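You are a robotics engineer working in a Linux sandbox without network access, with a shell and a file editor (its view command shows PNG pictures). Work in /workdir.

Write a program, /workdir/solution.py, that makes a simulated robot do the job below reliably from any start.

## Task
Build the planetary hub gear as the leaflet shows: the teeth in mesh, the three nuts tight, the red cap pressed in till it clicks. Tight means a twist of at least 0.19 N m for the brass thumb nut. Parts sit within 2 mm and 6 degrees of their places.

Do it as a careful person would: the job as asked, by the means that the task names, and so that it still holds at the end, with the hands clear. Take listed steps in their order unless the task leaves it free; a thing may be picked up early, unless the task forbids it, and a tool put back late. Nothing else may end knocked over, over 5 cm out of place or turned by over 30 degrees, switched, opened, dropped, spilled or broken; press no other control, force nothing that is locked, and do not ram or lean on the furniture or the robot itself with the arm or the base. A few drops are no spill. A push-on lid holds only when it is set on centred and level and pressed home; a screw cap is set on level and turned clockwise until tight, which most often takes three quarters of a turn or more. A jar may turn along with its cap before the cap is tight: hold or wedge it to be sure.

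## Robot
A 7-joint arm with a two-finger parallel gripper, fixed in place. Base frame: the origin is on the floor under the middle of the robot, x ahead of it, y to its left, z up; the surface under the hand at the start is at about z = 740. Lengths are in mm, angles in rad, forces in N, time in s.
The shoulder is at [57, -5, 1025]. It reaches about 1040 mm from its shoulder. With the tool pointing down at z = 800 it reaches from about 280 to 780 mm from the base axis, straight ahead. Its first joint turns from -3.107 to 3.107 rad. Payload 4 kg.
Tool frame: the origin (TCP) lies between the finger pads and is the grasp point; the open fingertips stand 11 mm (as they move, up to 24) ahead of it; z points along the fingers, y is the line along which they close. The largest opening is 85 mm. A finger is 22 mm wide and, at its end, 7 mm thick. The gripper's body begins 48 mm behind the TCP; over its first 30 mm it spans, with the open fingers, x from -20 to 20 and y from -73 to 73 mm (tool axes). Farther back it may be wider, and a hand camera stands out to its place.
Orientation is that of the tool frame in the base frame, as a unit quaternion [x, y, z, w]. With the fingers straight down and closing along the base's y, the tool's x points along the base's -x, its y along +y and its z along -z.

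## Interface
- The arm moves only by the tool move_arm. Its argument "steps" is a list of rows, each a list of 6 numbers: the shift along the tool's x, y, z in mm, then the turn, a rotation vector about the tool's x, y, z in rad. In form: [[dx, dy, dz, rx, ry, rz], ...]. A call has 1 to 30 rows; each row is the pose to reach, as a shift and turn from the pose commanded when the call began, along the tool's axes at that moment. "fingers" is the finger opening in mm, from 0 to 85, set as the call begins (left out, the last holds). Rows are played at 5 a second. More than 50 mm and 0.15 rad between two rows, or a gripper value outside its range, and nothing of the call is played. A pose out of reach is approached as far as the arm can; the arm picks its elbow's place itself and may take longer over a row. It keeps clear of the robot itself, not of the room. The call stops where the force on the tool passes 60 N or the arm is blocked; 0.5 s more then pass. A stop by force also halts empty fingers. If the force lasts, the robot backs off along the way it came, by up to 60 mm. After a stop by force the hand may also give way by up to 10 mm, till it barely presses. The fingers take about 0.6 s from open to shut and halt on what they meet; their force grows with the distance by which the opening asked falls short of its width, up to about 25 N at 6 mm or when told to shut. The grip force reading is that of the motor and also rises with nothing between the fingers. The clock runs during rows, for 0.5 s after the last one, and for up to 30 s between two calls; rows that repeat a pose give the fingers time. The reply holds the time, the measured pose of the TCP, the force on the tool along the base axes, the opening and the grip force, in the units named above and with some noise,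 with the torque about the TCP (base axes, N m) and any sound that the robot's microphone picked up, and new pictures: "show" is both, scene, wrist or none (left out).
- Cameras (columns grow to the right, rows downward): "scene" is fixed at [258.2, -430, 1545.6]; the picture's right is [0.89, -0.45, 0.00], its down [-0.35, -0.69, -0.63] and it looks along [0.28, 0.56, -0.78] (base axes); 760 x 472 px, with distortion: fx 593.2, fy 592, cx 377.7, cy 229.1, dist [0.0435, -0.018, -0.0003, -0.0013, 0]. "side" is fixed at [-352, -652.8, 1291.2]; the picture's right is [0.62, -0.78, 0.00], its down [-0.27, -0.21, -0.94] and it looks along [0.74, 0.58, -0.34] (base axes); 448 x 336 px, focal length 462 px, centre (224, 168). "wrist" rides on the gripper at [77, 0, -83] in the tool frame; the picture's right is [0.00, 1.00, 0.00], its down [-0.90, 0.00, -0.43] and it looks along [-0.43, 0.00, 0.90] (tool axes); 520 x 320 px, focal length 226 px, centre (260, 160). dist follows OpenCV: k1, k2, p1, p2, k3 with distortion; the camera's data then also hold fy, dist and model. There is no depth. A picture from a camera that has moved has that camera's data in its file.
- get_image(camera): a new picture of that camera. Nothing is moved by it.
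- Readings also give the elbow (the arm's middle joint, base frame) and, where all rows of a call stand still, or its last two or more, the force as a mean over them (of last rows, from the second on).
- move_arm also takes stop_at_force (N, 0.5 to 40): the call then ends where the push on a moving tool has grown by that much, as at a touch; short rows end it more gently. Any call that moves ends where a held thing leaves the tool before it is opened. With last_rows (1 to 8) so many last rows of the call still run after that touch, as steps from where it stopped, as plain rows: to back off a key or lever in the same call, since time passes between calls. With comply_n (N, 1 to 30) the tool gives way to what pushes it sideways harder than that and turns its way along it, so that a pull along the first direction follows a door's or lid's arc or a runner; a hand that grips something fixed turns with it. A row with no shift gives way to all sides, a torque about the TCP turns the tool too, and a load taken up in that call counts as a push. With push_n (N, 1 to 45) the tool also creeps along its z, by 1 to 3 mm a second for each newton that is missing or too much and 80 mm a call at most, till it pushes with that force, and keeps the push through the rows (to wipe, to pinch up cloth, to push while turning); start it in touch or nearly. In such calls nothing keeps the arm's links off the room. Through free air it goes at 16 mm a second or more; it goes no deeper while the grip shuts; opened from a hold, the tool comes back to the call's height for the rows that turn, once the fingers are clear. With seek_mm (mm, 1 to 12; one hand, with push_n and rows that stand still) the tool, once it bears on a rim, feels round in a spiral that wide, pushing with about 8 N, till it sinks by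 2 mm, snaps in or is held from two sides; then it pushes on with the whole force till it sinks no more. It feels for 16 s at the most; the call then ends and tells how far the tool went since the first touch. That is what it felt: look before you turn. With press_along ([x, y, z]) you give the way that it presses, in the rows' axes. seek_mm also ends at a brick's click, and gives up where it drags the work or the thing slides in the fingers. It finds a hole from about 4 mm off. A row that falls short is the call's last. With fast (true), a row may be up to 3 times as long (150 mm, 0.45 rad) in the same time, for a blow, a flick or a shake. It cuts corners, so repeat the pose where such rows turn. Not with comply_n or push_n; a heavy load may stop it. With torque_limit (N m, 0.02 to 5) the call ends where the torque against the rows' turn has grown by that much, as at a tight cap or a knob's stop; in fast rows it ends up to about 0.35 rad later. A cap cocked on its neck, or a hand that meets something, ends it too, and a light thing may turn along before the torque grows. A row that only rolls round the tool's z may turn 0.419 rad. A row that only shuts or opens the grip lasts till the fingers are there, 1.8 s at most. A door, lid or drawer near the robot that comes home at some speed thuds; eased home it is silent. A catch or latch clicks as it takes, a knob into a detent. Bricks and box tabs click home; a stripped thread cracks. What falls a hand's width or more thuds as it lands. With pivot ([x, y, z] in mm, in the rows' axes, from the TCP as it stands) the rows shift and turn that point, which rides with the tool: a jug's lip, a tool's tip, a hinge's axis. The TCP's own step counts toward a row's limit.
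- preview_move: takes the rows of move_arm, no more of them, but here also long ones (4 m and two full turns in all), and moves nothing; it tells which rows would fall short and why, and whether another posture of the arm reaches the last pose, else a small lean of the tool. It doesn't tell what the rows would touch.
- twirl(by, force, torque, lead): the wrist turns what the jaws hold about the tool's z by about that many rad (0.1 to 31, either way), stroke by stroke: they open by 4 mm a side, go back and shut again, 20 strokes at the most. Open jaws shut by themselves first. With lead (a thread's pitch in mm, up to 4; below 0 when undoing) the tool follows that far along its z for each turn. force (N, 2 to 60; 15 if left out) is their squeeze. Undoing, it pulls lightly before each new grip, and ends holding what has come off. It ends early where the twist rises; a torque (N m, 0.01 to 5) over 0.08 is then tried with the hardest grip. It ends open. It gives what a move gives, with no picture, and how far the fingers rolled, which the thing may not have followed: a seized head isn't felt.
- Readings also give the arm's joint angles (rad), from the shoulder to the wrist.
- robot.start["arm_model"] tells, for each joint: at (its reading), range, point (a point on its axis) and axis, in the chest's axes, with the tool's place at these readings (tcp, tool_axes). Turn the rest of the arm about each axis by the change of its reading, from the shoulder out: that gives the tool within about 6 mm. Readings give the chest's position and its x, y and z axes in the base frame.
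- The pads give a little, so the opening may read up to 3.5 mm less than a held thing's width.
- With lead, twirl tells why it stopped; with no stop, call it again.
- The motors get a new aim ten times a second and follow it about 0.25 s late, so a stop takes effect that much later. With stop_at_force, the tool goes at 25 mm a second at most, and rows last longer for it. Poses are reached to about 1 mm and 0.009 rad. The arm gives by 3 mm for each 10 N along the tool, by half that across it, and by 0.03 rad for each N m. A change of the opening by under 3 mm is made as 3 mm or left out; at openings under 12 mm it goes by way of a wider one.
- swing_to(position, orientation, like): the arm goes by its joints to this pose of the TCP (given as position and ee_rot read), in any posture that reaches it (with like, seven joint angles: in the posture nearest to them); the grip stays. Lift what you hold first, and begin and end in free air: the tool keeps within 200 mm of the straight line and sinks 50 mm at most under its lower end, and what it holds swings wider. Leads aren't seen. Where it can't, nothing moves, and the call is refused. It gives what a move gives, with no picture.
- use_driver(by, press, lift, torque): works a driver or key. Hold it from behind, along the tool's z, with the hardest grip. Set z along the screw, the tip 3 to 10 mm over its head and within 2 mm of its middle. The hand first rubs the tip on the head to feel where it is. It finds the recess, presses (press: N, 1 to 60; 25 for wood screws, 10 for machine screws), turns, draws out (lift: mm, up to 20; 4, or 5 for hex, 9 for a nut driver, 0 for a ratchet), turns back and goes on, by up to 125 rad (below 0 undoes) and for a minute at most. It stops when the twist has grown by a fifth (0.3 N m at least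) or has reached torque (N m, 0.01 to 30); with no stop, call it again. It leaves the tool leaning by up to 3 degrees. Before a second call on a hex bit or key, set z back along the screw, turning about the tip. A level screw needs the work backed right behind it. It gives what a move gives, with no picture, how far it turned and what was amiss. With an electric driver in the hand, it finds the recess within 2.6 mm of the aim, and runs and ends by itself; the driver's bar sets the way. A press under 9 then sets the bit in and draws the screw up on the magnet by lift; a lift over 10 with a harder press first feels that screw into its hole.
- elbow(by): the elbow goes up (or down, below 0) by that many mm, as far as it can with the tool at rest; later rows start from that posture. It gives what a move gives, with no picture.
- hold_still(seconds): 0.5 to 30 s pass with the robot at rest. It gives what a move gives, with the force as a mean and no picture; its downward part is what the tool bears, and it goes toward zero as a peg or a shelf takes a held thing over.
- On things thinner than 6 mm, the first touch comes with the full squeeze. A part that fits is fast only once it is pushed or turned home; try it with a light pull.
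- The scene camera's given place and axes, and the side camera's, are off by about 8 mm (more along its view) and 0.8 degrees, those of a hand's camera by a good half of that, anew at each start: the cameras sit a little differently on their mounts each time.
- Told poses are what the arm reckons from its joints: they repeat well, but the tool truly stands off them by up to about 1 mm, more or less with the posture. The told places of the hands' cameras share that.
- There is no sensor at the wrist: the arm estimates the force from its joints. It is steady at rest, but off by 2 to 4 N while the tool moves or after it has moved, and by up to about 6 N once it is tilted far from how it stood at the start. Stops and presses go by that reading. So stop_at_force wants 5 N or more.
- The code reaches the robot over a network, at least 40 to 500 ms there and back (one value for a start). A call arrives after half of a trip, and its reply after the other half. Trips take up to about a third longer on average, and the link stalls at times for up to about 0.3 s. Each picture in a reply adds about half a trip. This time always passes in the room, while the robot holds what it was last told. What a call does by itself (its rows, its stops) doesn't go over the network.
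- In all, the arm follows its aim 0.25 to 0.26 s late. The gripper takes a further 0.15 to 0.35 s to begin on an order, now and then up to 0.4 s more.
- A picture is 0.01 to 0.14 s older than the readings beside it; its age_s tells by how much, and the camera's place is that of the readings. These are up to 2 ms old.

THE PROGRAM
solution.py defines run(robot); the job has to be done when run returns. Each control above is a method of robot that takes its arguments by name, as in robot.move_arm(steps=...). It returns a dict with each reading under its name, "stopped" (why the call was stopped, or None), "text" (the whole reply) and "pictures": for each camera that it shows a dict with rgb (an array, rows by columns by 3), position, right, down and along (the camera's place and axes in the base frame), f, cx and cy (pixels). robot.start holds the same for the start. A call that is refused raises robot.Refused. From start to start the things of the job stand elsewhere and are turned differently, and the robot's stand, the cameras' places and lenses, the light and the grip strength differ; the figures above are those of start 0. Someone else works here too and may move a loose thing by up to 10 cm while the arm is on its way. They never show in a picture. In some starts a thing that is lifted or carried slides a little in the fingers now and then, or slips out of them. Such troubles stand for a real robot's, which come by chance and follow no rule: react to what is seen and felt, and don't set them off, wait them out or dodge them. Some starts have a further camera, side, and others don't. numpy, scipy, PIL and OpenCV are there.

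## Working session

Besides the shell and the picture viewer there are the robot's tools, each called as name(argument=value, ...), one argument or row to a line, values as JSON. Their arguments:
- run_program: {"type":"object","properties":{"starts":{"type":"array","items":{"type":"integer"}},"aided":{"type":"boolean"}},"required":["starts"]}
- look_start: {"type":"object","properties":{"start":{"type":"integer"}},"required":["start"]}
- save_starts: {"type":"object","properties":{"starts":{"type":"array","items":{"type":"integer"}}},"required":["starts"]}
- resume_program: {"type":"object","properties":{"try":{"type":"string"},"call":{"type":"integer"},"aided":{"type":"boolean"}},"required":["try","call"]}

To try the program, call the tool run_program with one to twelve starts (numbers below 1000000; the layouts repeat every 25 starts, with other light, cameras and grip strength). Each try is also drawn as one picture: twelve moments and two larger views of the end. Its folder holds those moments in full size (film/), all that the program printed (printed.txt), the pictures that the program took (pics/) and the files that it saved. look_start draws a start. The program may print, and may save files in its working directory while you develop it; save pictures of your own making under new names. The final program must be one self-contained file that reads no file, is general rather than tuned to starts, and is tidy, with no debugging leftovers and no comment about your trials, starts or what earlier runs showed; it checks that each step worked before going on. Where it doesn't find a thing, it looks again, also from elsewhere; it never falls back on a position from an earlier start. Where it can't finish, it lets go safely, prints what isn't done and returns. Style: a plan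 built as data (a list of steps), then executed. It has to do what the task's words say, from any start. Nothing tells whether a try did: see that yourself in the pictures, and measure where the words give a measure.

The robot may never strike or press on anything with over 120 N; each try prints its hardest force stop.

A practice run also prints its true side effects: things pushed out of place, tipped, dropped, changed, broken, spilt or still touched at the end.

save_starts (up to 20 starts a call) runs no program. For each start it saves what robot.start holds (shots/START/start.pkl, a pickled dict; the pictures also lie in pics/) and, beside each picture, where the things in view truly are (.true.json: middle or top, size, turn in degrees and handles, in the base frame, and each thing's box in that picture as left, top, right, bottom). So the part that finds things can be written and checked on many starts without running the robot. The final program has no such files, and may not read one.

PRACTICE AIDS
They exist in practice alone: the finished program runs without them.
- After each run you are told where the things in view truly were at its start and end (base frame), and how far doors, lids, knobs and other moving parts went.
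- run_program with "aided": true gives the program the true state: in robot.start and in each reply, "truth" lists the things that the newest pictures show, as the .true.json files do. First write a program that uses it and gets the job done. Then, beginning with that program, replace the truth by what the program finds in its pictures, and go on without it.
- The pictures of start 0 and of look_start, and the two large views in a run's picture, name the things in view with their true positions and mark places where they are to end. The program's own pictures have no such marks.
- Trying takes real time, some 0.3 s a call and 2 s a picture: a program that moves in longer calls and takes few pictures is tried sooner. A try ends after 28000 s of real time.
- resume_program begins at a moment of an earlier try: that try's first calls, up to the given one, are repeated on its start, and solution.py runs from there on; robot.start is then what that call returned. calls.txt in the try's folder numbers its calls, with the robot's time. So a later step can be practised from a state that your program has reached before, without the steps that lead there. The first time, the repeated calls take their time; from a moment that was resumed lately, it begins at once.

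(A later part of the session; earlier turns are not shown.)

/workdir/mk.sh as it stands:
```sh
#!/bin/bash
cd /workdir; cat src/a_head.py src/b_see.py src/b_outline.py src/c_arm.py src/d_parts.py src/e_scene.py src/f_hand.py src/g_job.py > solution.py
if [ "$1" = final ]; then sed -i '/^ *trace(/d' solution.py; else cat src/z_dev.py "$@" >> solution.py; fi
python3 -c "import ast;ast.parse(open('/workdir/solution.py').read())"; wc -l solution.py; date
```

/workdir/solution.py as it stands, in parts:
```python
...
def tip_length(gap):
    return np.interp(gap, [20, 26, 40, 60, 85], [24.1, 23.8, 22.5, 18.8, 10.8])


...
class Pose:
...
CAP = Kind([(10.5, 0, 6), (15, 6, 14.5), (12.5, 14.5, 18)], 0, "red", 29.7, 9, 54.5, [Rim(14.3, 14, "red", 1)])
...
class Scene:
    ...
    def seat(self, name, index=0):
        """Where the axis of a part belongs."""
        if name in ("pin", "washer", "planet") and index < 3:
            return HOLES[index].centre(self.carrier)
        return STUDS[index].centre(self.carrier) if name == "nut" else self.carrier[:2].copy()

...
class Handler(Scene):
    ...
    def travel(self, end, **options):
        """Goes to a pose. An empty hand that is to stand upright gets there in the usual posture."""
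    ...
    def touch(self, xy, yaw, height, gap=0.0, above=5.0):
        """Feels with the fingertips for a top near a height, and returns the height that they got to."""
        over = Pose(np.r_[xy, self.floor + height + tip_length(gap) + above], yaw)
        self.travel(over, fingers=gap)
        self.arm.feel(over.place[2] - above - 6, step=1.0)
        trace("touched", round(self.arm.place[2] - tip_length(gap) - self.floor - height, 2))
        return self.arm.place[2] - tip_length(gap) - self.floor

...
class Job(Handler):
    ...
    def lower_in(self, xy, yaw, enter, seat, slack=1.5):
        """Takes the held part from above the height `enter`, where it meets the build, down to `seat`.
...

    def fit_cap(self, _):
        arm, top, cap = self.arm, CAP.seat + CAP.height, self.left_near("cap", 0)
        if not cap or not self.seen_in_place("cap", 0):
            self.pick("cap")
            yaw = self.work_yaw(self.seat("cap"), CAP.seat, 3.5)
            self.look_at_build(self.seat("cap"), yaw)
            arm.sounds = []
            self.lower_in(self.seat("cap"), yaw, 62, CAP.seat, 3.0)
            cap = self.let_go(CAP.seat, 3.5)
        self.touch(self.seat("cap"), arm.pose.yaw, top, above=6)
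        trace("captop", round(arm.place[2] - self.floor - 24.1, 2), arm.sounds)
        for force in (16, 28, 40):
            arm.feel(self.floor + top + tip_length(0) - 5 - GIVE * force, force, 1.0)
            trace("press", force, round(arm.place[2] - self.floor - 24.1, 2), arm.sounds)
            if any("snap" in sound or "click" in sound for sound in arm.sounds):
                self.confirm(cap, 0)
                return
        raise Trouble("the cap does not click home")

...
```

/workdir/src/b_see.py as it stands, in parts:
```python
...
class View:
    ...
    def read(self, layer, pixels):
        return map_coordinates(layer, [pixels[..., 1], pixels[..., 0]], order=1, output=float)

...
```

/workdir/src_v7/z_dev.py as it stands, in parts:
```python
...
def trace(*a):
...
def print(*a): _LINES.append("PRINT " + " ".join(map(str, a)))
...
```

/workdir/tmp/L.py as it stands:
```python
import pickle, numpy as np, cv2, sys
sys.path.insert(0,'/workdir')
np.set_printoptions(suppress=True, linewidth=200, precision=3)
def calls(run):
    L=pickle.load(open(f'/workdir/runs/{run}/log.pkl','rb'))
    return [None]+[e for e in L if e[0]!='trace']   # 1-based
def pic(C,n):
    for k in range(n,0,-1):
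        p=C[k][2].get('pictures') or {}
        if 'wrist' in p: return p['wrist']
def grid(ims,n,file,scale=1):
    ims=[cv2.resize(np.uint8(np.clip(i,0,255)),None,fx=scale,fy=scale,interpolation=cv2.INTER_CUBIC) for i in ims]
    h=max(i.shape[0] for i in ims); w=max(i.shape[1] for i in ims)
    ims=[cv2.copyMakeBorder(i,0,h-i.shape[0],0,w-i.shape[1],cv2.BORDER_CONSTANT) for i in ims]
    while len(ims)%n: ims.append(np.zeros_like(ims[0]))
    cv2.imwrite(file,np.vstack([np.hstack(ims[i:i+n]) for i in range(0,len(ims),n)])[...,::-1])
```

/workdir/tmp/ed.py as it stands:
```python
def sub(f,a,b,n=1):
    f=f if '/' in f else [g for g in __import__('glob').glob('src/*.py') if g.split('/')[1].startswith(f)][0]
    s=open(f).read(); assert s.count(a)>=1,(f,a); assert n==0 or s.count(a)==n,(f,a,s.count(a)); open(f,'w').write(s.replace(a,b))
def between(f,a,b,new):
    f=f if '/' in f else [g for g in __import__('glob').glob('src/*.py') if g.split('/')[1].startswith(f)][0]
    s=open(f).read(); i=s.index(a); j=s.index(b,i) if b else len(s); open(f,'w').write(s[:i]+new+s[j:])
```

run_program(
  starts=[154,155,156,157,158,159,160,161,162,163,164,165],
  aided=true,
)

```text
start 154: the program ran to its end; ended at 1279 s after 529 calls; force stops 0; side effects: none; picture: runs/029_start154/film.png
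truly, at the start (base frame, mm): planet carrier middle [602.0, 274.0, 768.0], turned -88.0 degrees; black ring gear middle [645.0, 515.0, 749.0], turned 91.0 degrees; planet pin middle [489.0, 507.0, 766.0], turned -61.0 degrees; planet gear middle [334.0, 81.0, 752.0], turned -107.0 degrees; planet pin middle [511.0, 468.0, 766.0], turned -61.0 degrees; planet gear middle [631.0, 401.0, 752.0], turned -179.0 degrees; planet pin middle [532.0, 430.0, 766.0], turned -61.0 degrees; planet gear middle [755.0, 0.0, 752.0], turned 126.0 degrees; bronze thrust washer middle [520.0, 156.0, 756.0], turned -84.0 degrees; bronze thrust washer middle [525.0, 110.0, 756.0], turned -84.0 degrees; bronze thrust washer middle [529.0, 65.0, 756.0], turned -84.0 degrees; bronze thrust washer middle [533.0, 19.0, 756.0], turned -84.0 degrees; sun gear middle [607.0, 13.0, 752.0], turned 59.0 degrees; blue carrier cover middle [703.0, 678.0, 749.0], turned -160.0 degrees; brass thumb nut middle [715.0, -71.0, 751.0], turned -41.0 degrees; brass thumb nut middle [452.0, 23.0, 751.0], turned -10.0 degrees
truly, at the end (base frame, mm): planet carrier middle [601.0, 275.0, 768.0], turned -89.0 degrees; black ring gear middle [601.0, 275.0, 761.0], turned 23.0 degrees; planet pin middle [634.0, 275.0, 765.0], turned -78.0 degrees; planet gear middle [585.0, 245.0, 769.0], turned 3.0 degrees; planet pin middle [583.0, 304.0, 765.0], turned -78.0 degrees; planet gear middle [583.0, 304.0, 769.0], turned 171.0 degrees; planet pin middle [584.0, 245.0, 765.0], turned -82.0 degrees; planet gear middle [634.0, 275.0, 769.0], turned -68.0 degrees; bronze thrust washer middle [601.0, 274.0, 756.0], turned -62.0 degrees; bronze thrust washer middle [585.0, 245.0, 756.0], turned -97.0 degrees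; bronze thrust washer middle [635.0, 275.0, 756.0], turned -61.0 degrees; bronze thrust washer middle [583.0, 303.0, 756.0], turned -48.0 degrees; sun gear middle [601.0, 275.0, 769.0], turned 88.0 degrees; blue carrier cover middle [601.0, 276.0, 791.0], turned 151.0 degrees; brass thumb nut middle [564.0, 274.0, 799.0], turned -39.0 degrees; brass thumb nut middle [619.0, 307.0, 799.0], turned -16.0 degrees
['[507] STEP press the cap in t 1236.4 cpu 11.4'] 0 troubles PRINT The hub gear is built.

start 155: the program ran to its end; ended at 1165 s after 514 calls; force stops 0; side effects: none; picture: runs/029_start155/film.png
truly, at the start (base frame, mm): planet carrier middle [609.0, 121.0, 768.0], turned 83.0 degrees; black ring gear middle [647.0, 284.0, 749.0], turned -90.0 degrees; planet pin middle [425.0, 270.0, 766.0], turned -56.0 degrees; planet gear middle [643.0, -66.0, 752.0], turned -157.0 degrees; planet pin middle [449.0, 234.0, 766.0], turned -56.0 degrees; planet gear middle [463.0, 69.0, 752.0], turned 84.0 degrees; planet pin middle [474.0, 197.0, 766.0], turned -56.0 degrees; planet gear middle [392.0, -215.0, 752.0], turned -2.0 degrees; bronze thrust washer middle [469.0, -10.0, 756.0], turned -95.0 degrees; bronze thrust washer middle [465.0, -56.0, 756.0], turned -95.0 degrees; bronze thrust washer middle [461.0, -102.0, 756.0], turned -95.0 degrees; bronze thrust washer middle [457.0, -148.0, 756.0], turned -95.0 degrees; sun gear middle [821.0, -142.0, 752.0], turned 110.0 degrees; blue carrier cover middle [754.0, 435.0, 749.0], turned -42.0 degrees; brass thumb nut middle [619.0, -125.0, 751.0], turned -158.0 degrees; brass thumb nut middle [736.0, -170.0, 751.0], turned -74.0 degrees
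truly, at the end (base frame, mm): planet carrier middle [609.0, 121.0, 768.0], turned 83.0 degrees; black ring gear middle [609.0, 120.0, 761.0], turned -94.0 degrees; planet pin middle [629.0, 148.0, 765.0], turned -84.0 degrees; planet gear middle [629.0, 147.0, 769.0], turned -130.0 degrees; planet pin middle [575.0, 125.0, 765.0], turned -75.0 degrees; planet gear middle [622.0, 90.0, 769.0], turned 86.0 degrees; planet pin middle [622.0, 90.0, 765.0], turned -69.0 degrees; planet gear middle [576.0, 125.0, 769.0], turned 39.0 degrees; bronze thrust washer middle [576.0, 125.0, 756.0], turned -84.0 degrees; bronze thrust washer middle [629.0, 148.0, 756.0], turned -108.0 degrees; bronze thrust washer middle [622.0, 90.0, 756.0], turned -84.0 degrees; bronze thrust washer middle [609.0, 121.0, 756.0], turned -73.0 degrees; sun gear middle [609.0, 121.0, 769.0], turned 132.0 degrees; blue carrier cover middle [610.0, 121.0, 791.0], turned -37.0 degrees; brass thumb nut middle [594.0, 155.0, 799.0], turned -160.0 degrees; brass thumb nut middle [587.0, 91.0, 799.0], turned -79.0 degrees
['[492] STEP press the cap in t 1125.4 cpu 10.2'] 0 troubles PRINT The hub gear is built.

start 156: the program ran to its end; ended at 1136 s after 532 calls; force stops 0; side effects: none; picture: runs/029_start156/film.png
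truly, at the start (base frame, mm): planet carrier middle [612.0, 189.0, 768.0], turned -85.0 degrees; black ring gear middle [677.0, 356.0, 749.0], turned 102.0 degrees; planet pin middle [486.0, 318.0, 766.0], turned -113.0 degrees; planet gear middle [746.0, 11.0, 752.0], turned -38.0 degrees; planet pin middle [468.0, 277.0, 766.0], turned -113.0 degrees; planet gear middle [581.0, -187.0, 752.0], turned 123.0 degrees; planet pin middle [451.0, 237.0, 766.0], turned -113.0 degrees; planet gear middle [386.0, 164.0, 752.0], turned 11.0 degrees; bronze thrust washer middle [476.0, 49.0, 756.0], turned -84.0 degrees; bronze thrust washer middle [480.0, 4.0, 756.0], turned -84.0 degrees; bronze thrust washer middle [485.0, -42.0, 756.0], turned -84.0 degrees; bronze thrust washer middle [489.0, -88.0, 756.0], turned -84.0 degrees; sun gear middle [695.0, -111.0, 752.0], turned -32.0 degrees; blue carrier cover middle [571.0, 649.0, 749.0], turned 103.0 degrees; brass thumb nut middle [720.0, 239.0, 751.0], turned 180.0 degrees; brass thumb nut middle [663.0, 36.0, 751.0], turned -77.0 degrees
truly, at the end (base frame, mm): planet carrier middle [611.0, 189.0, 768.0], turned -86.0 degrees; black ring gear middle [611.0, 189.0, 761.0], turned 78.0 degrees; planet pin middle [597.0, 159.0, 765.0], turned -139.0 degrees; planet gear middle [592.0, 217.0, 769.0], turned -137.0 degrees; planet pin middle [592.0, 217.0, 765.0], turned -119.0 degrees; planet gear middle [645.0, 192.0, 769.0], turned 174.0 degrees; planet gear middle [597.0, 159.0, 769.0], turned 6.0 degrees; sun gear middle [611.0, 189.0, 769.0], turned 4.0 degrees; blue carrier cover middle [611.0, 189.0, 791.0], turned 34.0 degrees; brass thumb nut middle [574.0, 186.0, 799.0], turned 124.0 degrees; brass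 thumb nut middle [627.0, 222.0, 799.0], turned -84.0 degrees; brass thumb nut middle [632.0, 158.0, 799.0], turned -5.0 degrees; red hub cap middle [612.0, 189.0, 804.0], turned 136.0 degrees; pin block middle [468.0, 277.0, 749.0], turned -113.0 degrees; washer board middle [482.0, -19.0, 747.0], turned -84.0 degrees; hub gear leaflet middle [898.0, 163.0, 873.0], turned -89.0 degrees
['[485] STEP press the cap in t 1064.2 cpu 10.5'] 0 troubles PRINT The hub gear is built.

start 157: the program ran to its end; ended at 1333 s after 582 calls; force stops 0; side effects: none; picture: runs/029_start157/film.png
truly, at the start (base frame, mm): planet carrier middle [663.0, 339.0, 768.0], turned -90.0 degrees; black ring gear middle [730.0, 518.0, 749.0], turned 105.0 degrees; planet pin middle [540.0, 562.0, 766.0], turned -78.0 degrees; planet gear middle [672.0, 1.0, 752.0], turned -81.0 degrees; planet pin middle [550.0, 519.0, 766.0], turned -78.0 degrees; planet gear middle [791.0, 173.0, 752.0], turned 29.0 degrees; planet pin middle [559.0, 476.0, 766.0], turned -78.0 degrees; planet gear middle [683.0, 220.0, 752.0], turned 80.0 degrees; bronze thrust washer middle [554.0, 211.0, 756.0], turned -90.0 degrees; bronze thrust washer middle [554.0, 165.0, 756.0], turned -90.0 degrees; bronze thrust washer middle [554.0, 119.0, 756.0], turned -90.0 degrees; bronze thrust washer middle [554.0, 73.0, 756.0], turned -90.0 degrees; sun gear middle [784.0, 2.0, 752.0], turned -135.0 degrees; blue carrier cover middle [554.0, 684.0, 749.0], turned 66.0 degrees; brass thumb nut middle [472.0, 359.0, 751.0], turned -175.0 degrees; brass thumb nut middle [526.0, 396.0, 751.0], turned -55.0 degrees
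truly, at the end (base frame, mm): planet carrier middle [644.0, 328.0, 768.0], turned -92.0 degrees; black ring gear middle [644.0, 328.0, 761.0], turned 46.0 degrees; planet pin middle [678.0, 327.0, 765.0], turned -102.0 degrees; planet gear middle [628.0, 357.0, 769.0], turned -47.0 degrees; planet pin middle [628.0, 358.0, 765.0], turned -89.0 degrees; planet gear middle [626.0, 299.0, 769.0], turned 48.0 degrees; planet pin middle [627.0, 299.0, 765.0], turned -99.0 degrees; planet gear middle [678.0, 327.0, 769.0], turned 73.0 degrees; bronze thrust washer middle [678.0, 327.0, 756.0], turned -23.0 degrees; bronze thrust washer middle [628.0, 357.0, 756.0], turned -55.0 degrees; bronze thrust washer middle [644.0, 328.0, 756.0], turned -67.0 degrees; bronze thrust washer middle [627.0, 299.0, 756.0], turned -102.0 degrees; sun gear middle [644.0, 328.0, 769.0], turned -94.0 degrees; blue carrier cover middle [644.0, 328.0, 791.0], turned 29.0 degrees; brass thumb nut middle [662.0, 295.0, 799.0], turned 127.0 degrees; brass thumb nut middle [607.0, 329.0, 799.0], turned -98.0 degrees
['[560] STEP press the cap in t 1295.5 cpu 13.0'] 0 troubles PRINT The hub gear is built.

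start 158: the program ran to its end; ended at 1284 s after 534 calls; force stops 0; side effects: none; picture: runs/029_start158/film.png
truly, at the start (base frame, mm): planet carrier middle [582.0, 243.0, 768.0], turned -92.0 degrees; black ring gear middle [677.0, 430.0, 749.0], turned 1.0 degrees; planet pin middle [406.0, 408.0, 766.0], turned -57.0 degrees; planet gear middle [649.0, -69.0, 752.0], turned 155.0 degrees; planet pin middle [430.0, 371.0, 766.0], turned -57.0 degrees; planet gear middle [652.0, 41.0, 752.0], turned -148.0 degrees; planet pin middle [453.0, 334.0, 766.0], turned -57.0 degrees; planet gear middle [777.0, 25.0, 752.0], turned -171.0 degrees; bronze thrust washer middle [572.0, 121.0, 756.0], turned -103.0 degrees; bronze thrust washer middle [562.0, 76.0, 756.0], turned -103.0 degrees; bronze thrust washer middle [552.0, 31.0, 756.0], turned -103.0 degrees; bronze thrust washer middle [541.0, -14.0, 756.0], turned -103.0 degrees; sun gear middle [650.0, -182.0, 752.0], turned -10.0 degrees; blue carrier cover middle [404.0, 519.0, 749.0], turned -73.0 degrees; brass thumb nut middle [745.0, 205.0, 751.0], turned -161.0 degrees; brass thumb nut middle [441.0, 232.0, 751.0], turned -36.0 degrees
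truly, at the end (base frame, mm): planet carrier middle [581.0, 242.0, 768.0], turned -93.0 degrees; black ring gear middle [581.0, 243.0, 761.0], turned 20.0 degrees; planet pin middle [615.0, 240.0, 765.0], turned -84.0 degrees; planet gear middle [615.0, 241.0, 769.0], turned -165.0 degrees; planet pin middle [566.0, 272.0, 765.0], turned -81.0 degrees; planet gear middle [563.0, 214.0, 769.0], turned -119.0 degrees; planet pin middle [563.0, 214.0, 765.0], turned -76.0 degrees; planet gear middle [566.0, 272.0, 769.0], turned -117.0 degrees; bronze thrust washer middle [581.0, 242.0, 756.0], turned -69.0 degrees; bronze thrust washer middle [566.0, 273.0, 756.0], turned -57.0 degrees; bronze thrust washer middle [615.0, 241.0, 756.0], turned -22.0 degrees; bronze thrust washer middle [563.0, 214.0, 756.0], turned -103.0 degrees; sun gear middle [582.0, 242.0, 769.0], turned 21.0 degrees; blue carrier cover middle [582.0, 243.0, 791.0], turned -93.0 degrees; brass thumb nut middle [544.0, 244.0, 799.0], turned 166.0 degrees; brass thumb nut middle [602.0, 273.0, 799.0], turned -69.0 degrees
['[512] STEP press the cap in t 1242.1 cpu 11.2'] 0 troubles PRINT The hub gear is built.

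start 159: the program ran to its end; ended at 1188 s after 515 calls; force stops 0; side effects: none; picture: runs/029_start159/film.png
truly, at the start (base frame, mm): planet carrier middle [575.0, 103.0, 768.0], turned -87.0 degrees; black ring gear middle [717.0, 341.0, 749.0], turned 159.0 degrees; planet pin middle [587.0, 320.0, 766.0], turned -102.0 degrees; planet gear middle [387.0, 90.0, 752.0], turned 168.0 degrees; planet pin middle [577.0, 277.0, 766.0], turned -102.0 degrees; planet gear middle [347.0, -107.0, 752.0], turned 111.0 degrees; planet pin middle [568.0, 234.0, 766.0], turned -102.0 degrees; planet gear middle [335.0, -17.0, 752.0], turned -180.0 degrees; bronze thrust washer middle [547.0, -50.0, 756.0], turned -86.0 degrees; bronze thrust washer middle [550.0, -95.0, 756.0], turned -86.0 degrees; bronze thrust washer middle [554.0, -141.0, 756.0], turned -86.0 degrees; bronze thrust washer middle [557.0, -187.0, 756.0], turned -86.0 degrees; sun gear middle [653.0, -239.0, 752.0], turned 100.0 degrees; blue carrier cover middle [665.0, 550.0, 749.0], turned 49.0 degrees; brass thumb nut middle [721.0, 82.0, 751.0], turned -130.0 degrees; brass thumb nut middle [768.0, -94.0, 751.0], turned 19.0 degrees
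truly, at the end (base frame, mm): planet carrier middle [574.0, 103.0, 768.0], turned -87.0 degrees; black ring gear middle [574.0, 104.0, 761.0], turned 158.0 degrees; planet pin middle [559.0, 73.0, 765.0], turned -111.0 degrees; planet gear middle [559.0, 74.0, 769.0], turned 160.0 degrees; planet pin middle [556.0, 132.0, 765.0], turned -120.0 degrees; planet gear middle [608.0, 106.0, 769.0], turned 137.0 degrees; planet pin middle [608.0, 105.0, 765.0], turned -116.0 degrees; planet gear middle [556.0, 132.0, 769.0], turned -54.0 degrees; sun gear middle [574.0, 104.0, 769.0], turned 136.0 degrees; blue carrier cover middle [575.0, 104.0, 791.0], turned 33.0 degrees; brass thumb nut middle [595.0, 72.0, 799.0], turned 170.0 degrees; brass thumb nut middle [591.0, 136.0, 799.0], turned 131.0 degrees; brass thumb nut middle [537.0, 101.0, 799.0], turned 171.0 degrees; red hub cap middle [575.0, 104.0, 803.0], turned 22.0 degrees; pin block middle [577.0, 277.0, 749.0], turned -102.0 degrees; washer board middle [552.0, -118.0, 747.0], turned -86.0 degrees
['[493] STEP press the cap in t 1150.1 cpu 10.2'] 0 troubles PRINT The hub gear is built.

start 160: the program ran to its end; ended at 1216 s after 557 calls; force stops 0; side effects: none; picture: runs/029_start160/film.png
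truly, at the start (base frame, mm): planet carrier middle [591.0, 172.0, 768.0], turned 180.0 degrees; black ring gear middle [687.0, 434.0, 749.0], turned 165.0 degrees; planet pin middle [471.0, 382.0, 766.0], turned -82.0 degrees; planet gear middle [551.0, -207.0, 752.0], turned -34.0 degrees; planet pin middle [477.0, 338.0, 766.0], turned -82.0 degrees; planet gear middle [866.0, -128.0, 752.0], turned -63.0 degrees; planet pin middle [484.0, 295.0, 766.0], turned -82.0 degrees; planet gear middle [628.0, 13.0, 752.0], turned 5.0 degrees; bronze thrust washer middle [499.0, 30.0, 756.0], turned -80.0 degrees; bronze thrust washer middle [507.0, -15.0, 756.0], turned -80.0 degrees; bronze thrust washer middle [515.0, -61.0, 756.0], turned -80.0 degrees; bronze thrust washer middle [524.0, -106.0, 756.0], turned -80.0 degrees; sun gear middle [652.0, -133.0, 752.0], turned -129.0 degrees; blue carrier cover middle [516.0, 590.0, 749.0], turned 142.0 degrees; brass thumb nut middle [354.0, -81.0, 751.0], turned 65.0 degrees; brass thumb nut middle [717.0, 308.0, 751.0], turned 90.0 degrees
truly, at the end (base frame, mm): planet carrier middle [590.0, 171.0, 768.0], turned 179.0 degrees; black ring gear middle [590.0, 171.0, 761.0], turned 158.0 degrees; planet pin middle [620.0, 187.0, 765.0], turned -90.0 degrees; planet gear middle [620.0, 188.0, 769.0], turned 18.0 degrees; planet pin middle [561.0, 189.0, 765.0], turned -98.0 degrees; planet gear middle [590.0, 138.0, 769.0], turned -53.0 degrees; planet pin middle [589.0, 138.0, 765.0], turned -104.0 degrees; planet gear middle [561.0, 189.0, 769.0], turned 19.0 degrees; bronze thrust washer middle [561.0, 189.0, 756.0], turned -45.0 degrees; bronze thrust washer middle [619.0, 187.0, 756.0], turned -80.0 degrees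; bronze thrust washer middle [590.0, 138.0, 756.0], turned -81.0 degrees; bronze thrust washer middle [590.0, 171.0, 756.0], turned -69.0 degrees; sun gear middle [590.0, 171.0, 769.0], turned -108.0 degrees; blue carrier cover middle [590.0, 171.0, 791.0], turned 59.0 degrees; brass thumb nut middle [622.0, 152.0, 799.0], turned 64.0 degrees; brass thumb nut middle [558.0, 153.0, 799.0], turned 53.0 degrees
['[535] STEP press the cap in t 1177.7 cpu 12.0'] 0 troubles PRINT The hub gear is built.

start 161: the program ran to its end; ended at 1142 s after 519 calls; force stops 0; side effects: none; picture: runs/029_start161/film.png
truly, at the start (base frame, mm): planet carrier middle [544.0, 213.0, 768.0], turned 175.0 degrees; black ring gear middle [711.0, 424.0, 749.0], turned -30.0 degrees; planet pin middle [444.0, 408.0, 766.0], turned -57.0 degrees; planet gear middle [631.0, 60.0, 752.0], turned -100.0 degrees; planet pin middle [468.0, 371.0, 766.0], turned -57.0 degrees; planet gear middle [497.0, -212.0, 752.0], turned 170.0 degrees; planet pin middle [492.0, 334.0, 766.0], turned -57.0 degrees; planet gear middle [582.0, -120.0, 752.0], turned 85.0 degrees; bronze thrust washer middle [536.0, 86.0, 756.0], turned -85.0 degrees; bronze thrust washer middle [540.0, 40.0, 756.0], turned -85.0 degrees; bronze thrust washer middle [544.0, -6.0, 756.0], turned -85.0 degrees; bronze thrust washer middle [549.0, -52.0, 756.0], turned -85.0 degrees; sun gear middle [877.0, -78.0, 752.0], turned 69.0 degrees; blue carrier cover middle [574.0, 622.0, 749.0], turned -107.0 degrees; brass thumb nut middle [382.0, 99.0, 751.0], turned -34.0 degrees; brass thumb nut middle [654.0, 147.0, 751.0], turned 17.0 degrees
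truly, at the end (base frame, mm): planet carrier middle [543.0, 213.0, 768.0], turned 175.0 degrees; black ring gear middle [543.0, 212.0, 761.0], turned -64.0 degrees; planet pin middle [574.0, 227.0, 765.0], turned -65.0 degrees; planet gear middle [540.0, 179.0, 769.0], turned -93.0 degrees; planet pin middle [515.0, 232.0, 765.0], turned -132.0 degrees; planet gear middle [515.0, 232.0, 769.0], turned -142.0 degrees; planet pin middle [540.0, 179.0, 765.0], turned -72.0 degrees; planet gear middle [574.0, 227.0, 769.0], turned 123.0 degrees; bronze thrust washer middle [543.0, 213.0, 756.0], turned -38.0 degrees; bronze thrust washer middle [573.0, 227.0, 756.0], turned -85.0 degrees; bronze thrust washer middle [540.0, 179.0, 756.0], turned -73.0 degrees; bronze thrust washer middle [515.0, 232.0, 756.0], turned -52.0 degrees; sun gear middle [543.0, 213.0, 769.0], turned 83.0 degrees; blue carrier cover middle [543.0, 213.0, 791.0], turned 175.0 degrees; brass thumb nut middle [509.0, 197.0, 799.0], turned -57.0 degrees; brass thumb nut middle [546.0, 249.0, 799.0], turned 0.0 degrees
['[497] STEP press the cap in t 1105.1 cpu 10.9'] 0 troubles PRINT The hub gear is built.

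start 162: the program ran to its end; ended at 1511 s after 629 calls; force stops 0; side effects: none; picture: runs/029_start162/film.png
truly, at the start (base frame, mm): planet carrier middle [465.0, 318.0, 768.0], turned 21.0 degrees; black ring gear middle [721.0, 413.0, 749.0], turned -5.0 degrees; planet pin middle [564.0, 545.0, 766.0], turned -78.0 degrees; planet gear middle [656.0, 27.0, 752.0], turned -91.0 degrees; planet pin middle [573.0, 502.0, 766.0], turned -78.0 degrees; planet gear middle [691.0, -35.0, 752.0], turned -19.0 degrees; planet pin middle [582.0, 459.0, 766.0], turned -78.0 degrees; planet gear middle [627.0, 134.0, 752.0], turned 31.0 degrees; bronze thrust washer middle [507.0, 169.0, 756.0], turned -91.0 degrees; bronze thrust washer middle [506.0, 123.0, 756.0], turned -91.0 degrees; bronze thrust washer middle [506.0, 77.0, 756.0], turned -91.0 degrees; bronze thrust washer middle [505.0, 31.0, 756.0], turned -91.0 degrees; sun gear middle [711.0, 170.0, 752.0], turned -133.0 degrees; blue carrier cover middle [544.0, 709.0, 749.0], turned 49.0 degrees; brass thumb nut middle [835.0, 10.0, 751.0], turned 118.0 degrees; brass thumb nut middle [672.0, 252.0, 751.0], turned 107.0 degrees
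truly, at the end (base frame, mm): planet carrier middle [464.0, 318.0, 768.0], turned 20.0 degrees; black ring gear middle [465.0, 318.0, 761.0], turned 41.0 degrees; planet pin middle [452.0, 350.0, 765.0], turned -81.0 degrees; planet gear middle [498.0, 312.0, 769.0], turned -72.0 degrees; planet pin middle [443.0, 292.0, 765.0], turned -88.0 degrees; planet gear middle [452.0, 350.0, 769.0], turned 47.0 degrees; planet pin middle [498.0, 312.0, 765.0], turned -84.0 degrees; planet gear middle [443.0, 292.0, 769.0], turned 48.0 degrees; sun gear middle [464.0, 318.0, 769.0], turned -111.0 degrees; blue carrier cover middle [464.0, 318.0, 791.0], turned 20.0 degrees; brass thumb nut middle [488.0, 346.0, 799.0], turned 132.0 degrees; brass thumb nut middle [477.0, 283.0, 799.0], turned 92.0 degrees; brass thumb nut middle [428.0, 324.0, 799.0], turned -144.0 degrees; red hub cap middle [464.0, 318.0, 803.0], turned -51.0 degrees; washer board middle [506.0, 100.0, 747.0], turned -91.0 degrees; pin block middle [573.0, 502.0, 749.0], turned -78.0 degrees
['[582] STEP press the cap in t 1422.3 cpu 22.4'] 2 troubles PRINT The hub gear is built.

start 163: the program ran to its end; ended at 1191 s after 538 calls; force stops 0; side effects: none; picture: runs/029_start163/film.png
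truly, at the start (base frame, mm): planet carrier middle [730.0, 192.0, 768.0], turned -10.0 degrees; black ring gear middle [793.0, 444.0, 749.0], turned 161.0 degrees; planet pin middle [437.0, 284.0, 766.0], turned -68.0 degrees; planet gear middle [520.0, 91.0, 752.0], turned -148.0 degrees; planet pin middle [454.0, 243.0, 766.0], turned -68.0 degrees; planet gear middle [547.0, -288.0, 752.0], turned 103.0 degrees; planet pin middle [470.0, 203.0, 766.0], turned -68.0 degrees; planet gear middle [687.0, -187.0, 752.0], turned 38.0 degrees; bronze thrust washer middle [725.0, 44.0, 756.0], turned -116.0 degrees; bronze thrust washer middle [705.0, 3.0, 756.0], turned -116.0 degrees; bronze thrust washer middle [685.0, -38.0, 756.0], turned -116.0 degrees; bronze thrust washer middle [665.0, -80.0, 756.0], turned -116.0 degrees; sun gear middle [728.0, -273.0, 752.0], turned -11.0 degrees; blue carrier cover middle [421.0, 452.0, 749.0], turned 76.0 degrees; brass thumb nut middle [446.0, 23.0, 751.0], turned -76.0 degrees; brass thumb nut middle [582.0, 139.0, 751.0], turned -144.0 degrees
truly, at the end (base frame, mm): planet carrier middle [700.0, 184.0, 768.0], turned -12.0 degrees; black ring gear middle [700.0, 184.0, 761.0], turned 175.0 degrees; planet pin middle [707.0, 217.0, 765.0], turned -83.0 degrees; planet gear middle [668.0, 173.0, 769.0], turned -145.0 degrees; planet pin middle [668.0, 173.0, 765.0], turned -88.0 degrees; planet gear middle [707.0, 217.0, 769.0], turned 167.0 degrees; planet pin middle [725.0, 162.0, 765.0], turned -83.0 degrees; planet gear middle [725.0, 162.0, 769.0], turned 72.0 degrees; bronze thrust washer middle [700.0, 184.0, 756.0], turned -48.0 degrees; bronze thrust washer middle [668.0, 173.0, 756.0], turned -94.0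 degrees; bronze thrust washer middle [725.0, 161.0, 756.0], turned -59.0 degrees; bronze thrust washer middle [706.0, 217.0, 756.0], turned -82.0 degrees; sun gear middle [700.0, 184.0, 769.0], turned 27.0 degrees; blue carrier cover middle [700.0, 184.0, 791.0], turned -11.0 degrees; brass thumb nut middle [692.0, 148.0, 799.0], turned -87.0 degrees; brass thumb nut middle [672.0, 208.0, 799.0], turned -163.0 degrees
['[505] STEP press the cap in t 1136.7 cpu 10.5'] 0 troubles PRINT The hub gear is built.

start 164: the program ran to its end; ended at 1315 s after 579 calls; force stops 0; side effects: none; picture: runs/029_start164/film.png
truly, at the start (base frame, mm): planet carrier middle [474.0, 314.0, 768.0], turned -77.0 degrees; black ring gear middle [698.0, 385.0, 749.0], turned 110.0 degrees; planet pin middle [464.0, 565.0, 766.0], turned -66.0 degrees; planet gear middle [453.0, 159.0, 752.0], turned -28.0 degrees; planet pin middle [482.0, 524.0, 766.0], turned -66.0 degrees; planet gear middle [670.0, 117.0, 752.0], turned 139.0 degrees; planet pin middle [500.0, 484.0, 766.0], turned -66.0 degrees; planet gear middle [599.0, 107.0, 752.0], turned -107.0 degrees; bronze thrust washer middle [525.0, 186.0, 756.0], turned -90.0 degrees; bronze thrust washer middle [525.0, 140.0, 756.0], turned -90.0 degrees; bronze thrust washer middle [525.0, 94.0, 756.0], turned -90.0 degrees; bronze thrust washer middle [525.0, 48.0, 756.0], turned -90.0 degrees; sun gear middle [788.0, -64.0, 752.0], turned -13.0 degrees; blue carrier cover middle [652.0, 574.0, 749.0], turned 153.0 degrees; brass thumb nut middle [713.0, -18.0, 751.0], turned -24.0 degrees; brass thumb nut middle [558.0, -43.0, 751.0], turned 146.0 degrees
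truly, at the end (base frame, mm): planet carrier middle [474.0, 314.0, 768.0], turned -78.0 degrees; black ring gear middle [474.0, 314.0, 761.0], turned 138.0 degrees; planet pin middle [464.0, 282.0, 765.0], turned -87.0 degrees; planet gear middle [451.0, 339.0, 769.0], turned -7.0 degrees; planet pin middle [507.0, 321.0, 765.0], turned -86.0 degrees; planet gear middle [507.0, 321.0, 769.0], turned 161.0 degrees; planet pin middle [451.0, 339.0, 765.0], turned -67.0 degrees; planet gear middle [464.0, 282.0, 769.0], turned -79.0 degrees; bronze thrust washer middle [507.0, 321.0, 756.0], turned -56.0 degrees; bronze thrust washer middle [451.0, 339.0, 756.0], turned -45.0 degrees; bronze thrust washer middle [464.0, 282.0, 756.0], turned -91.0 degrees; sun gear middle [474.0, 314.0, 769.0], turned 36.0 degrees; blue carrier cover middle [474.0, 314.0, 791.0], turned 162.0 degrees; brass thumb nut middle [438.0, 306.0, 799.0], turned -16.0 degrees; brass thumb nut middle [485.0, 349.0, 799.0], turned 168.0 degrees; brass thumb nut middle [499.0, 287.0, 799.0], turned -159.0 degrees
['[557] STEP press the cap in t 1275.6 cpu 17.4'] 0 troubles PRINT The hub gear is built.

start 165: the program ran to its end; ended at 1177 s after 528 calls; force stops 0; side effects: none; picture: runs/029_start165/film.png
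truly, at the start (base frame, mm): planet carrier middle [470.0, 220.0, 768.0], turned 170.0 degrees; black ring gear middle [688.0, 441.0, 749.0], turned 79.0 degrees; planet pin middle [540.0, 441.0, 766.0], turned -106.0 degrees; planet gear middle [612.0, 272.0, 752.0], turned -167.0 degrees; planet pin middle [528.0, 398.0, 766.0], turned -106.0 degrees; planet gear middle [612.0, -166.0, 752.0], turned 141.0 degrees; planet pin middle [516.0, 356.0, 766.0], turned -106.0 degrees; planet gear middle [334.0, -10.0, 752.0], turned -73.0 degrees; bronze thrust washer middle [551.0, 99.0, 756.0], turned -87.0 degrees; bronze thrust washer middle [554.0, 53.0, 756.0], turned -87.0 degrees; bronze thrust washer middle [556.0, 7.0, 756.0], turned -87.0 degrees; bronze thrust washer middle [558.0, -39.0, 756.0], turned -87.0 degrees; sun gear middle [699.0, 66.0, 752.0], turned 105.0 degrees; blue carrier cover middle [417.0, 500.0, 749.0], turned -76.0 degrees; brass thumb nut middle [774.0, 218.0, 751.0], turned 160.0 degrees; brass thumb nut middle [705.0, 175.0, 751.0], turned 136.0 degrees
truly, at the end (base frame, mm): planet carrier middle [469.0, 220.0, 768.0], turned 169.0 degrees; black ring gear middle [469.0, 220.0, 761.0], turned 72.0 degrees; planet pin middle [463.0, 187.0, 765.0], turned -127.0 degrees; planet gear middle [444.0, 242.0, 769.0], turned -158.0 degrees; planet pin middle [444.0, 242.0, 765.0], turned -113.0 degrees; planet gear middle [501.0, 231.0, 769.0], turned 178.0 degrees; planet pin middle [501.0, 231.0, 765.0], turned -64.0 degrees; planet gear middle [463.0, 187.0, 769.0], turned 82.0 degrees; bronze thrust washer middle [469.0, 220.0, 756.0], turned -42.0 degrees; bronze thrust washer middle [444.0, 242.0, 756.0], turned -55.0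 degrees; bronze thrust washer middle [463.0, 187.0, 756.0], turned -88.0 degrees; bronze thrust washer middle [501.0, 231.0, 756.0], turned -53.0 degrees; sun gear middle [469.0, 220.0, 769.0], turned 122.0 degrees; blue carrier cover middle [470.0, 220.0, 791.0], turned -71.0 degrees; brass thumb nut middle [497.0, 196.0, 799.0], turned 124.0 degrees; brass thumb nut middle [476.0, 256.0, 799.0], turned 123.0 degrees
['[506] STEP press the cap in t 1139.8 cpu 10.9'] 0 troubles PRINT The hub gear is built.
```

```bash
cd /workdir; grep -h -A1 "coverturn" runs/029*/trace.txt | grep -v "^--" | paste - - | cut -c1-130; grep -c "lowered cover" runs/029*/trace.txt | tr '\n' ' '; echo; grep -n "TROUBLE\|LOCATE\|strays" runs/029_start162/trace.txt runs/029_start164/trace.txt | cut -c1-190; grep -h "\] press \|captop" runs/029*/trace.txt | cut -c1-60 | paste - - 
```

```text
[328] coverturn [-0.513  0.348 -0.003] 0.65	[330] lowered cover -0.8 [-0.29  0.21] [1.3, 0.1, -0.4]
[312] coverturn [ 0.059 -0.144  0.002] 0.83	[314] lowered cover -0.52 [0.42 0.16] [0.6, 0.9, -0.7]
[296] coverturn [0.439 0.163 0.001] 0.71	[298] lowered cover -0.48 [0.44 0.23] [-0.8, 0.3, 0.2]
[355] coverturn [-0.18   0.114  0.006] 0.74	[357] lowered cover -0.38 [0.19 0.52] [0.4, -0.8, 1.0]
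[302] coverturn [ 0.441 -0.34  -0.001] 0.83	[304] lowered cover -0.67 [0.26 0.36] [2.7, -0.5, -4.2]
[313] coverturn [0.36  0.009 0.005] 0.8	[315] lowered cover -0.62 [0.28 0.05] [0.0, -0.2, -1.2]
[323] coverturn [-0.074  0.106  0.001] 0.83	[325] lowered cover 11.62 [-0.74  0.15] [0.7, -0.2, -2.1]
[316] coverturn [-0.045 -0.158  0.   ] 0.71	[318] lowered cover -0.87 [0.26 0.09] [0.5, -1.5, -1.7]
[357] coverturn [-0.088  0.347 -0.002] 0.84	[359] lowered cover -0.64 [0.21 0.06] [0.1, -0.1, -0.1]
[319] coverturn [ 0.259  0.095 -0.004] 0.68	[321] lowered cover -0.34 [0.29 0.27] [1.2, 2.1, -0.4]
[376] coverturn [-0.155 -0.653  0.008] 0.65	[378] lowered cover -0.74 [0.24 0.55] [1.1, -1.3, 0.4]
[317] coverturn [ 0.451 -0.635  0.002] 0.83	[319] lowered cover -0.62 [ 0.22 -0.04] [0.0, 0.5, 3.6]
runs/029_start154/trace.txt:1 runs/029_start155/trace.txt:1 runs/029_start156/trace.txt:1 runs/029_start157/trace.txt:1 runs/029_start158/trace.txt:1 runs/029_start159/trace.txt:1 runs/029_start160/trace.txt:2 runs/029_start161/trace.txt:1 runs/029_start162/trace.txt:1 runs/029_start163/trace.txt:1 runs/029_start164/trace.txt:1 runs/029_start165/trace.txt:1 
runs/029_start162/trace.txt:87:[239] TROUBLE a move ended early (stopped in row 20: the held thing left the tool; the commanded pose is now the measured one)
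runs/029_start162/trace.txt:90:[247] LOCATE planet 1.08 [442. 108.] [426.   62.8  12. ] [0. 0. 1.] ([426.0, 63.0, 12.0], 0, 16.0)
runs/029_start162/trace.txt:91:[253] LOCATE planet 1.08 [426.  63.] [426.   62.8  11.5] [0. 0. 1.] ([426.0, 63.0, 12.0], 0, 16.0)
runs/029_start162/trace.txt:142:[370] TROUBLE a move ended early (stopped in row 5: the held thing left the tool; the commanded pose is now the measured one)
runs/029_start162/trace.txt:145:[378] LOCATE nut 2.13 [498. -45.] [522.1 -90.5  12. ] [ 0.  0. -1.] ([835.0, 10.0, 11.0], 0, 118.0)
runs/029_start162/trace.txt:146:[384] LOCATE nut 2.1 [522. -91.] [521.9 -91.2  11.5] [ 0.  0. -1.] ([835.0, 10.0, 11.0], 0, 118.0)
runs/029_start162/trace.txt:149:[400] LOCATE nut 1.92 [530. -90.] [530.1 -88.9  12. ] [0.52 0.85 0.  ] ([835.0, 10.0, 11.0], 0, 118.0)
runs/029_start162/trace.txt:231:[607] strays 0.84@370,150
runs/029_start164/trace.txt:21:[91] strays 0.22@405,350
runs/029_start164/trace.txt:45:[166] strays 0.22@405,345
[522] captop 72.1 ['snap', 'snap']	[523] press 16 72.0 ['snap', 'snap']
[507] captop 73.5 []	[508] press 16 72.1 ['snap', 'snap']
[525] captop 73.1 ['snap']	[526] press 16 73.1 ['snap']
[575] captop 73.3 ['snap']	[576] press 16 73.3 ['snap']
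[527] captop 73.1 ['snap']	[528] press 16 73.1 ['snap']
[508] captop 73.1 []	[509] press 16 71.9 ['snap', 'snap']
[550] captop 72.9 []	[551] press 16 72.2 ['snap', 'snap']
[512] captop 73.3 ['snap', 'snap']	[513] press 16 73.3 ['snap', 'snap']
[622] captop 73.2 []	[623] press 16 71.7 ['snap']
[531] captop 73.1 []	[532] press 16 71.8 ['snap']
[572] captop 73.2 []	[573] press 16 72.1 ['snap', 'snap']
[521] captop 73.2 []	[522] press 16 72.1 ['snap', 'snap']
```

```bash
cd /workdir && cat > tmp/cap.py <<'E'
from L import *
import glob,re
for run in sorted(glob.glob('runs/02[789]_start*')):
    run=run.split('/')[1]
    T=open(f'runs/{run}/trace.txt').read().split('\n'); C=calls(run)
    fl=float([l for l in T if 'calib' in l][0].split(']')[3].split()[0])
    i=max(k for k,l in enumerate(T) if 'grip cap' in l)
    ev=[]
    for l in T[i+1:]:
        w=l.split()
        if len(w)>2 and w[1] in('lowered','SOUND','captop','press','seek'): ev.append(w[0][1:-1]+':'+{'lowered':'low'+w[3] if len(w)>3 else '','SOUND':'S','captop':'top'+w[2],'press':'p'+w[-1 if len(w)<4 else 3],'seek':'seek'}[w[1]])
    z=[t['centre'][2] for e in C[-8:] for t in e[2].get('truth') or [] if t['name'].endswith('cap')]
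    print(run[9:],fl,' '.join(ev),z[-1:] )
E
PYTHONPATH=$PYTHONPATH:tmp python3 tmp/cap.py
```

```text
125 739.5 480:low0.78 484:top73.4 485:S 485:p72.1 []
126 739.5 514:low0.48 515:S 518:top73.6 519:p73.6 []
127 739.7 721:low3.4 722:seek 724:low3.09 728:top73.5 729:S 729:p72.4 []
128 740.3 490:low0.68 494:top73.1 495:S 495:p72.0 []
129 739.5 505:low0.38 506:S 509:top73.4 510:p73.4 []
130 739.4 516:low0.6 517:S 520:top73.2 521:p73.2 []
131 739.3 496:low1.08 500:top73.4 501:S 501:p72.1 []
132 740.1 615:low0.46 619:top73.0 620:S 620:p71.7 []
133 739.3 612:low2.68 616:top73.5 617:S 617:p72.2 []
134 738.9 513:low1.06 517:top73.5 518:S 518:p72.3 []
135 740.0 523:low0.4 524:S 527:top73.5 528:p73.5 []
136 739.9 557:low0.48 561:top73.3 562:S 562:p72.0 []
137 739.8 706:low0.88 710:top73.3 711:S 711:p71.9 []
138 740.4 529:low0.8 533:top73.4 534:S 534:p72.0 []
139 739.8 505:low3.6 506:seek 508:low0.79 514:top73.3 515:S 515:p72.0 []
140 739.3 508:S 508:low-0.02 514:top72.2 515:p72.2 []
141 739.2 577:low0.58 581:S 581:top73.0 582:p73.1 []
142 740.1 563:low0.98 567:top73.1 568:S 568:p71.6 []
143 739.8 495:low0.45 496:S 499:top73.0 500:p72.9 []
144 739.9 530:S 530:low0.28 534:top71.9 535:p71.8 []
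150 739.3 495:low0.56 499:top73.5 500:S 500:p72.3 []
151 740.3 489:low0.4 490:S 493:top73.5 494:p73.5 []
152 739.5 504:low1.0 508:top73.5 509:S 509:p72.1 []
153 739.8 498:low0.6 499:S 502:top73.2 503:p73.1 []
154 739.4 518:S 518:low-0.14 522:top72.1 523:p72.0 []
155 740.3 503:low0.7 507:top73.5 508:S 508:p72.1 []
156 740.5 521:low0.89 522:S 525:top73.1 526:p73.1 []
157 740.0 571:low0.48 572:S 575:top73.3 576:p73.3 []
158 739.3 523:low0.3 524:S 527:top73.1 528:p73.1 []
159 739.9 504:low0.9 508:top73.1 509:S 509:p71.9 []
160 739.7 546:low0.87 550:top72.9 551:S 551:p72.2 []
161 739.6 508:low0.9 512:S 512:top73.3 513:p73.3 []
162 740.2 618:low0.88 622:top73.2 623:S 623:p71.7 []
163 739.8 527:low0.88 531:top73.1 532:S 532:p71.8 []
164 740.0 568:low0.79 572:top73.2 573:S 573:p72.1 []
165 739.5 517:low0.48 521:top73.2 522:S 522:p72.1 []
```

```bash
cd /workdir && cat > tmp/e4.py <<'E'
from ed import *
sub('g_','''    def fit_cap(self, _):
''','''    def fit_cap(self, _):
        """Lets the cap drop into the boss from just above its catch, then presses it home in one firm push."""
''')
sub('g_','''            self.lower_in(self.seat("cap"), yaw, 62, CAP.seat, 3.0)
''','''            self.lower_in(self.seat("cap"), yaw, 62, CAP.seat + 3.5, 0.0)
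''')
sub('g_','''        self.touch(self.seat("cap"), arm.pose.yaw, top, above=6)
        trace("captop", round(arm.place[2] - self.floor - 24.1, 2), arm.sounds)
''','''        self.travel(Pose(np.r_[self.seat("cap"), self.floor + top + tip_length(0) + 7], arm.pose.yaw), fingers=0)
''')
E
PYTHONPATH=$PYTHONPATH:tmp python3 tmp/e4.py && ./mk.sh && grep -n -A24 "def fit_cap" solution.py; sed -n '/grip cap/,$p' runs/027_start127/trace.txt | cut -c1-140;  sed -n '/grip cap/,$p' runs/028_start139/trace.txt | cut -c1-140
```

```text
2003 solution.py
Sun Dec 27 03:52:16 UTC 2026
1847:    def fit_cap(self, _):
1848-        """Lets the cap drop into the boss from just above its catch, then presses it home in one firm push."""
1849-        arm, top, cap = self.arm, CAP.seat + CAP.height, self.left_near("cap", 0)
1850-        if not cap or not self.seen_in_place("cap", 0):
1851-            self.pick("cap")
1852-            yaw = self.work_yaw(self.seat("cap"), CAP.seat, 3.5)
1853-            self.look_at_build(self.seat("cap"), yaw)
1854-            arm.sounds = []
1855-            self.lower_in(self.seat("cap"), yaw, 62, CAP.seat + 3.5, 0.0)
1856-            cap = self.let_go(CAP.seat, 3.5)
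1857-        self.travel(Pose(np.r_[self.seat("cap"), self.floor + top + tip_length(0) + 7], arm.pose.yaw), fingers=0)
1858-        for force in (16, 28, 40):
1859-            arm.feel(self.floor + top + tip_length(0) - 5 - GIVE * force, force, 1.0)
1860-            trace("press", force, round(arm.place[2] - self.floor - 24.1, 2), arm.sounds)
1861-            if any("snap" in sound or "click" in sound for sound in arm.sounds):
1862-                self.confirm(cap, 0)
1863-                return
1864-        raise Trouble("the cap does not click home")
1865-
1866-    # ------------------------------------------------------------ before and after
1867-
1868-    def recover(self):
1869-        """Gets back to a state from which a step can begin."""
1870-        self.lift(20)
1871-        self.empty_hand()
[705] grip cap [-1.6  -0.12 25.05] 29.4 25.9 [-0.3, 1.6, -1.5] 0.0 0.15 0.15
[708] put down cap [ 650. -230.] -0.0 0.0 0.15 True
[712] measure cap [ 650.35 -230.12    0.  ] [ 0.4 -0.1] 1.0 1.0
[715] grip cap [-0.2  -0.07 23.8 ] 29.4 25.7 [-2.2, 1.0, -1.7] 0.0 0.0 0.0
[719] carrier [-0.34   0.526  0.003] 0.98
[721] lowered cap 3.4 [ 0.19 -0.36] [-2.7, 1.3, -0.8]
[722] seek [440.5 160.4 829.9] [1.6, -2.2, 6.4] 
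[724] lowered cap 3.09 [ 0.39 -0.06] [-1.1, 1.1, -0.2]
[728] touched 1.0
[728] captop 73.5 []
[729] SOUND snap
[729] press 16 72.4 ['snap', 'snap']
[731] carrier [ 0.464 -0.197 -0.002] 0.97
[731] seat cap 0 [0.66 0.06] 0.9 1.0
PRINT The hub gear is built.
[499] grip cap [-0.43  0.14 23.3 ] 29.9 30.8 [0.3, 2.1, 0.5] 0.0 0.0 0.0
[503] carrier [ 0.318  0.088 -0.001] 0.97
[505] lowered cap 3.6 [0.33 0.1 ] [-0.4, 1.3, 1.2]
[506] seek [474.2 315.3 827.1] [-1.9, -4.2, 9.7] , 1.0]]
[508] lowered cap 0.79 [-0.17  0.1 ] [-3.0, -3.5, 8.7]
[511] reaim [-1.3  2.6 -1.6] 0.015 [-0.8, 1.6, 0.5]
[514] touched 0.8
[514] captop 73.3 []
[515] SOUND snap
[515] press 16 72.0 ['snap', 'snap']
[517] carrier [-0.105 -0.099 -0.001] 0.98
[517] seat cap 0 [-0.35 -0.49] 0.69 1.0
PRINT The hub gear is built.
```

```bash
cd /workdir && sed -i 's/62, CAP.seat + 3.5, 0.0)/62, CAP.seat + 3.5, 0.5)/' src/g_job.py && ./mk.sh && rm -rf src_v8 && cp -r src src_v8
```

```text
2003 solution.py
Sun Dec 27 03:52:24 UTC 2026
```

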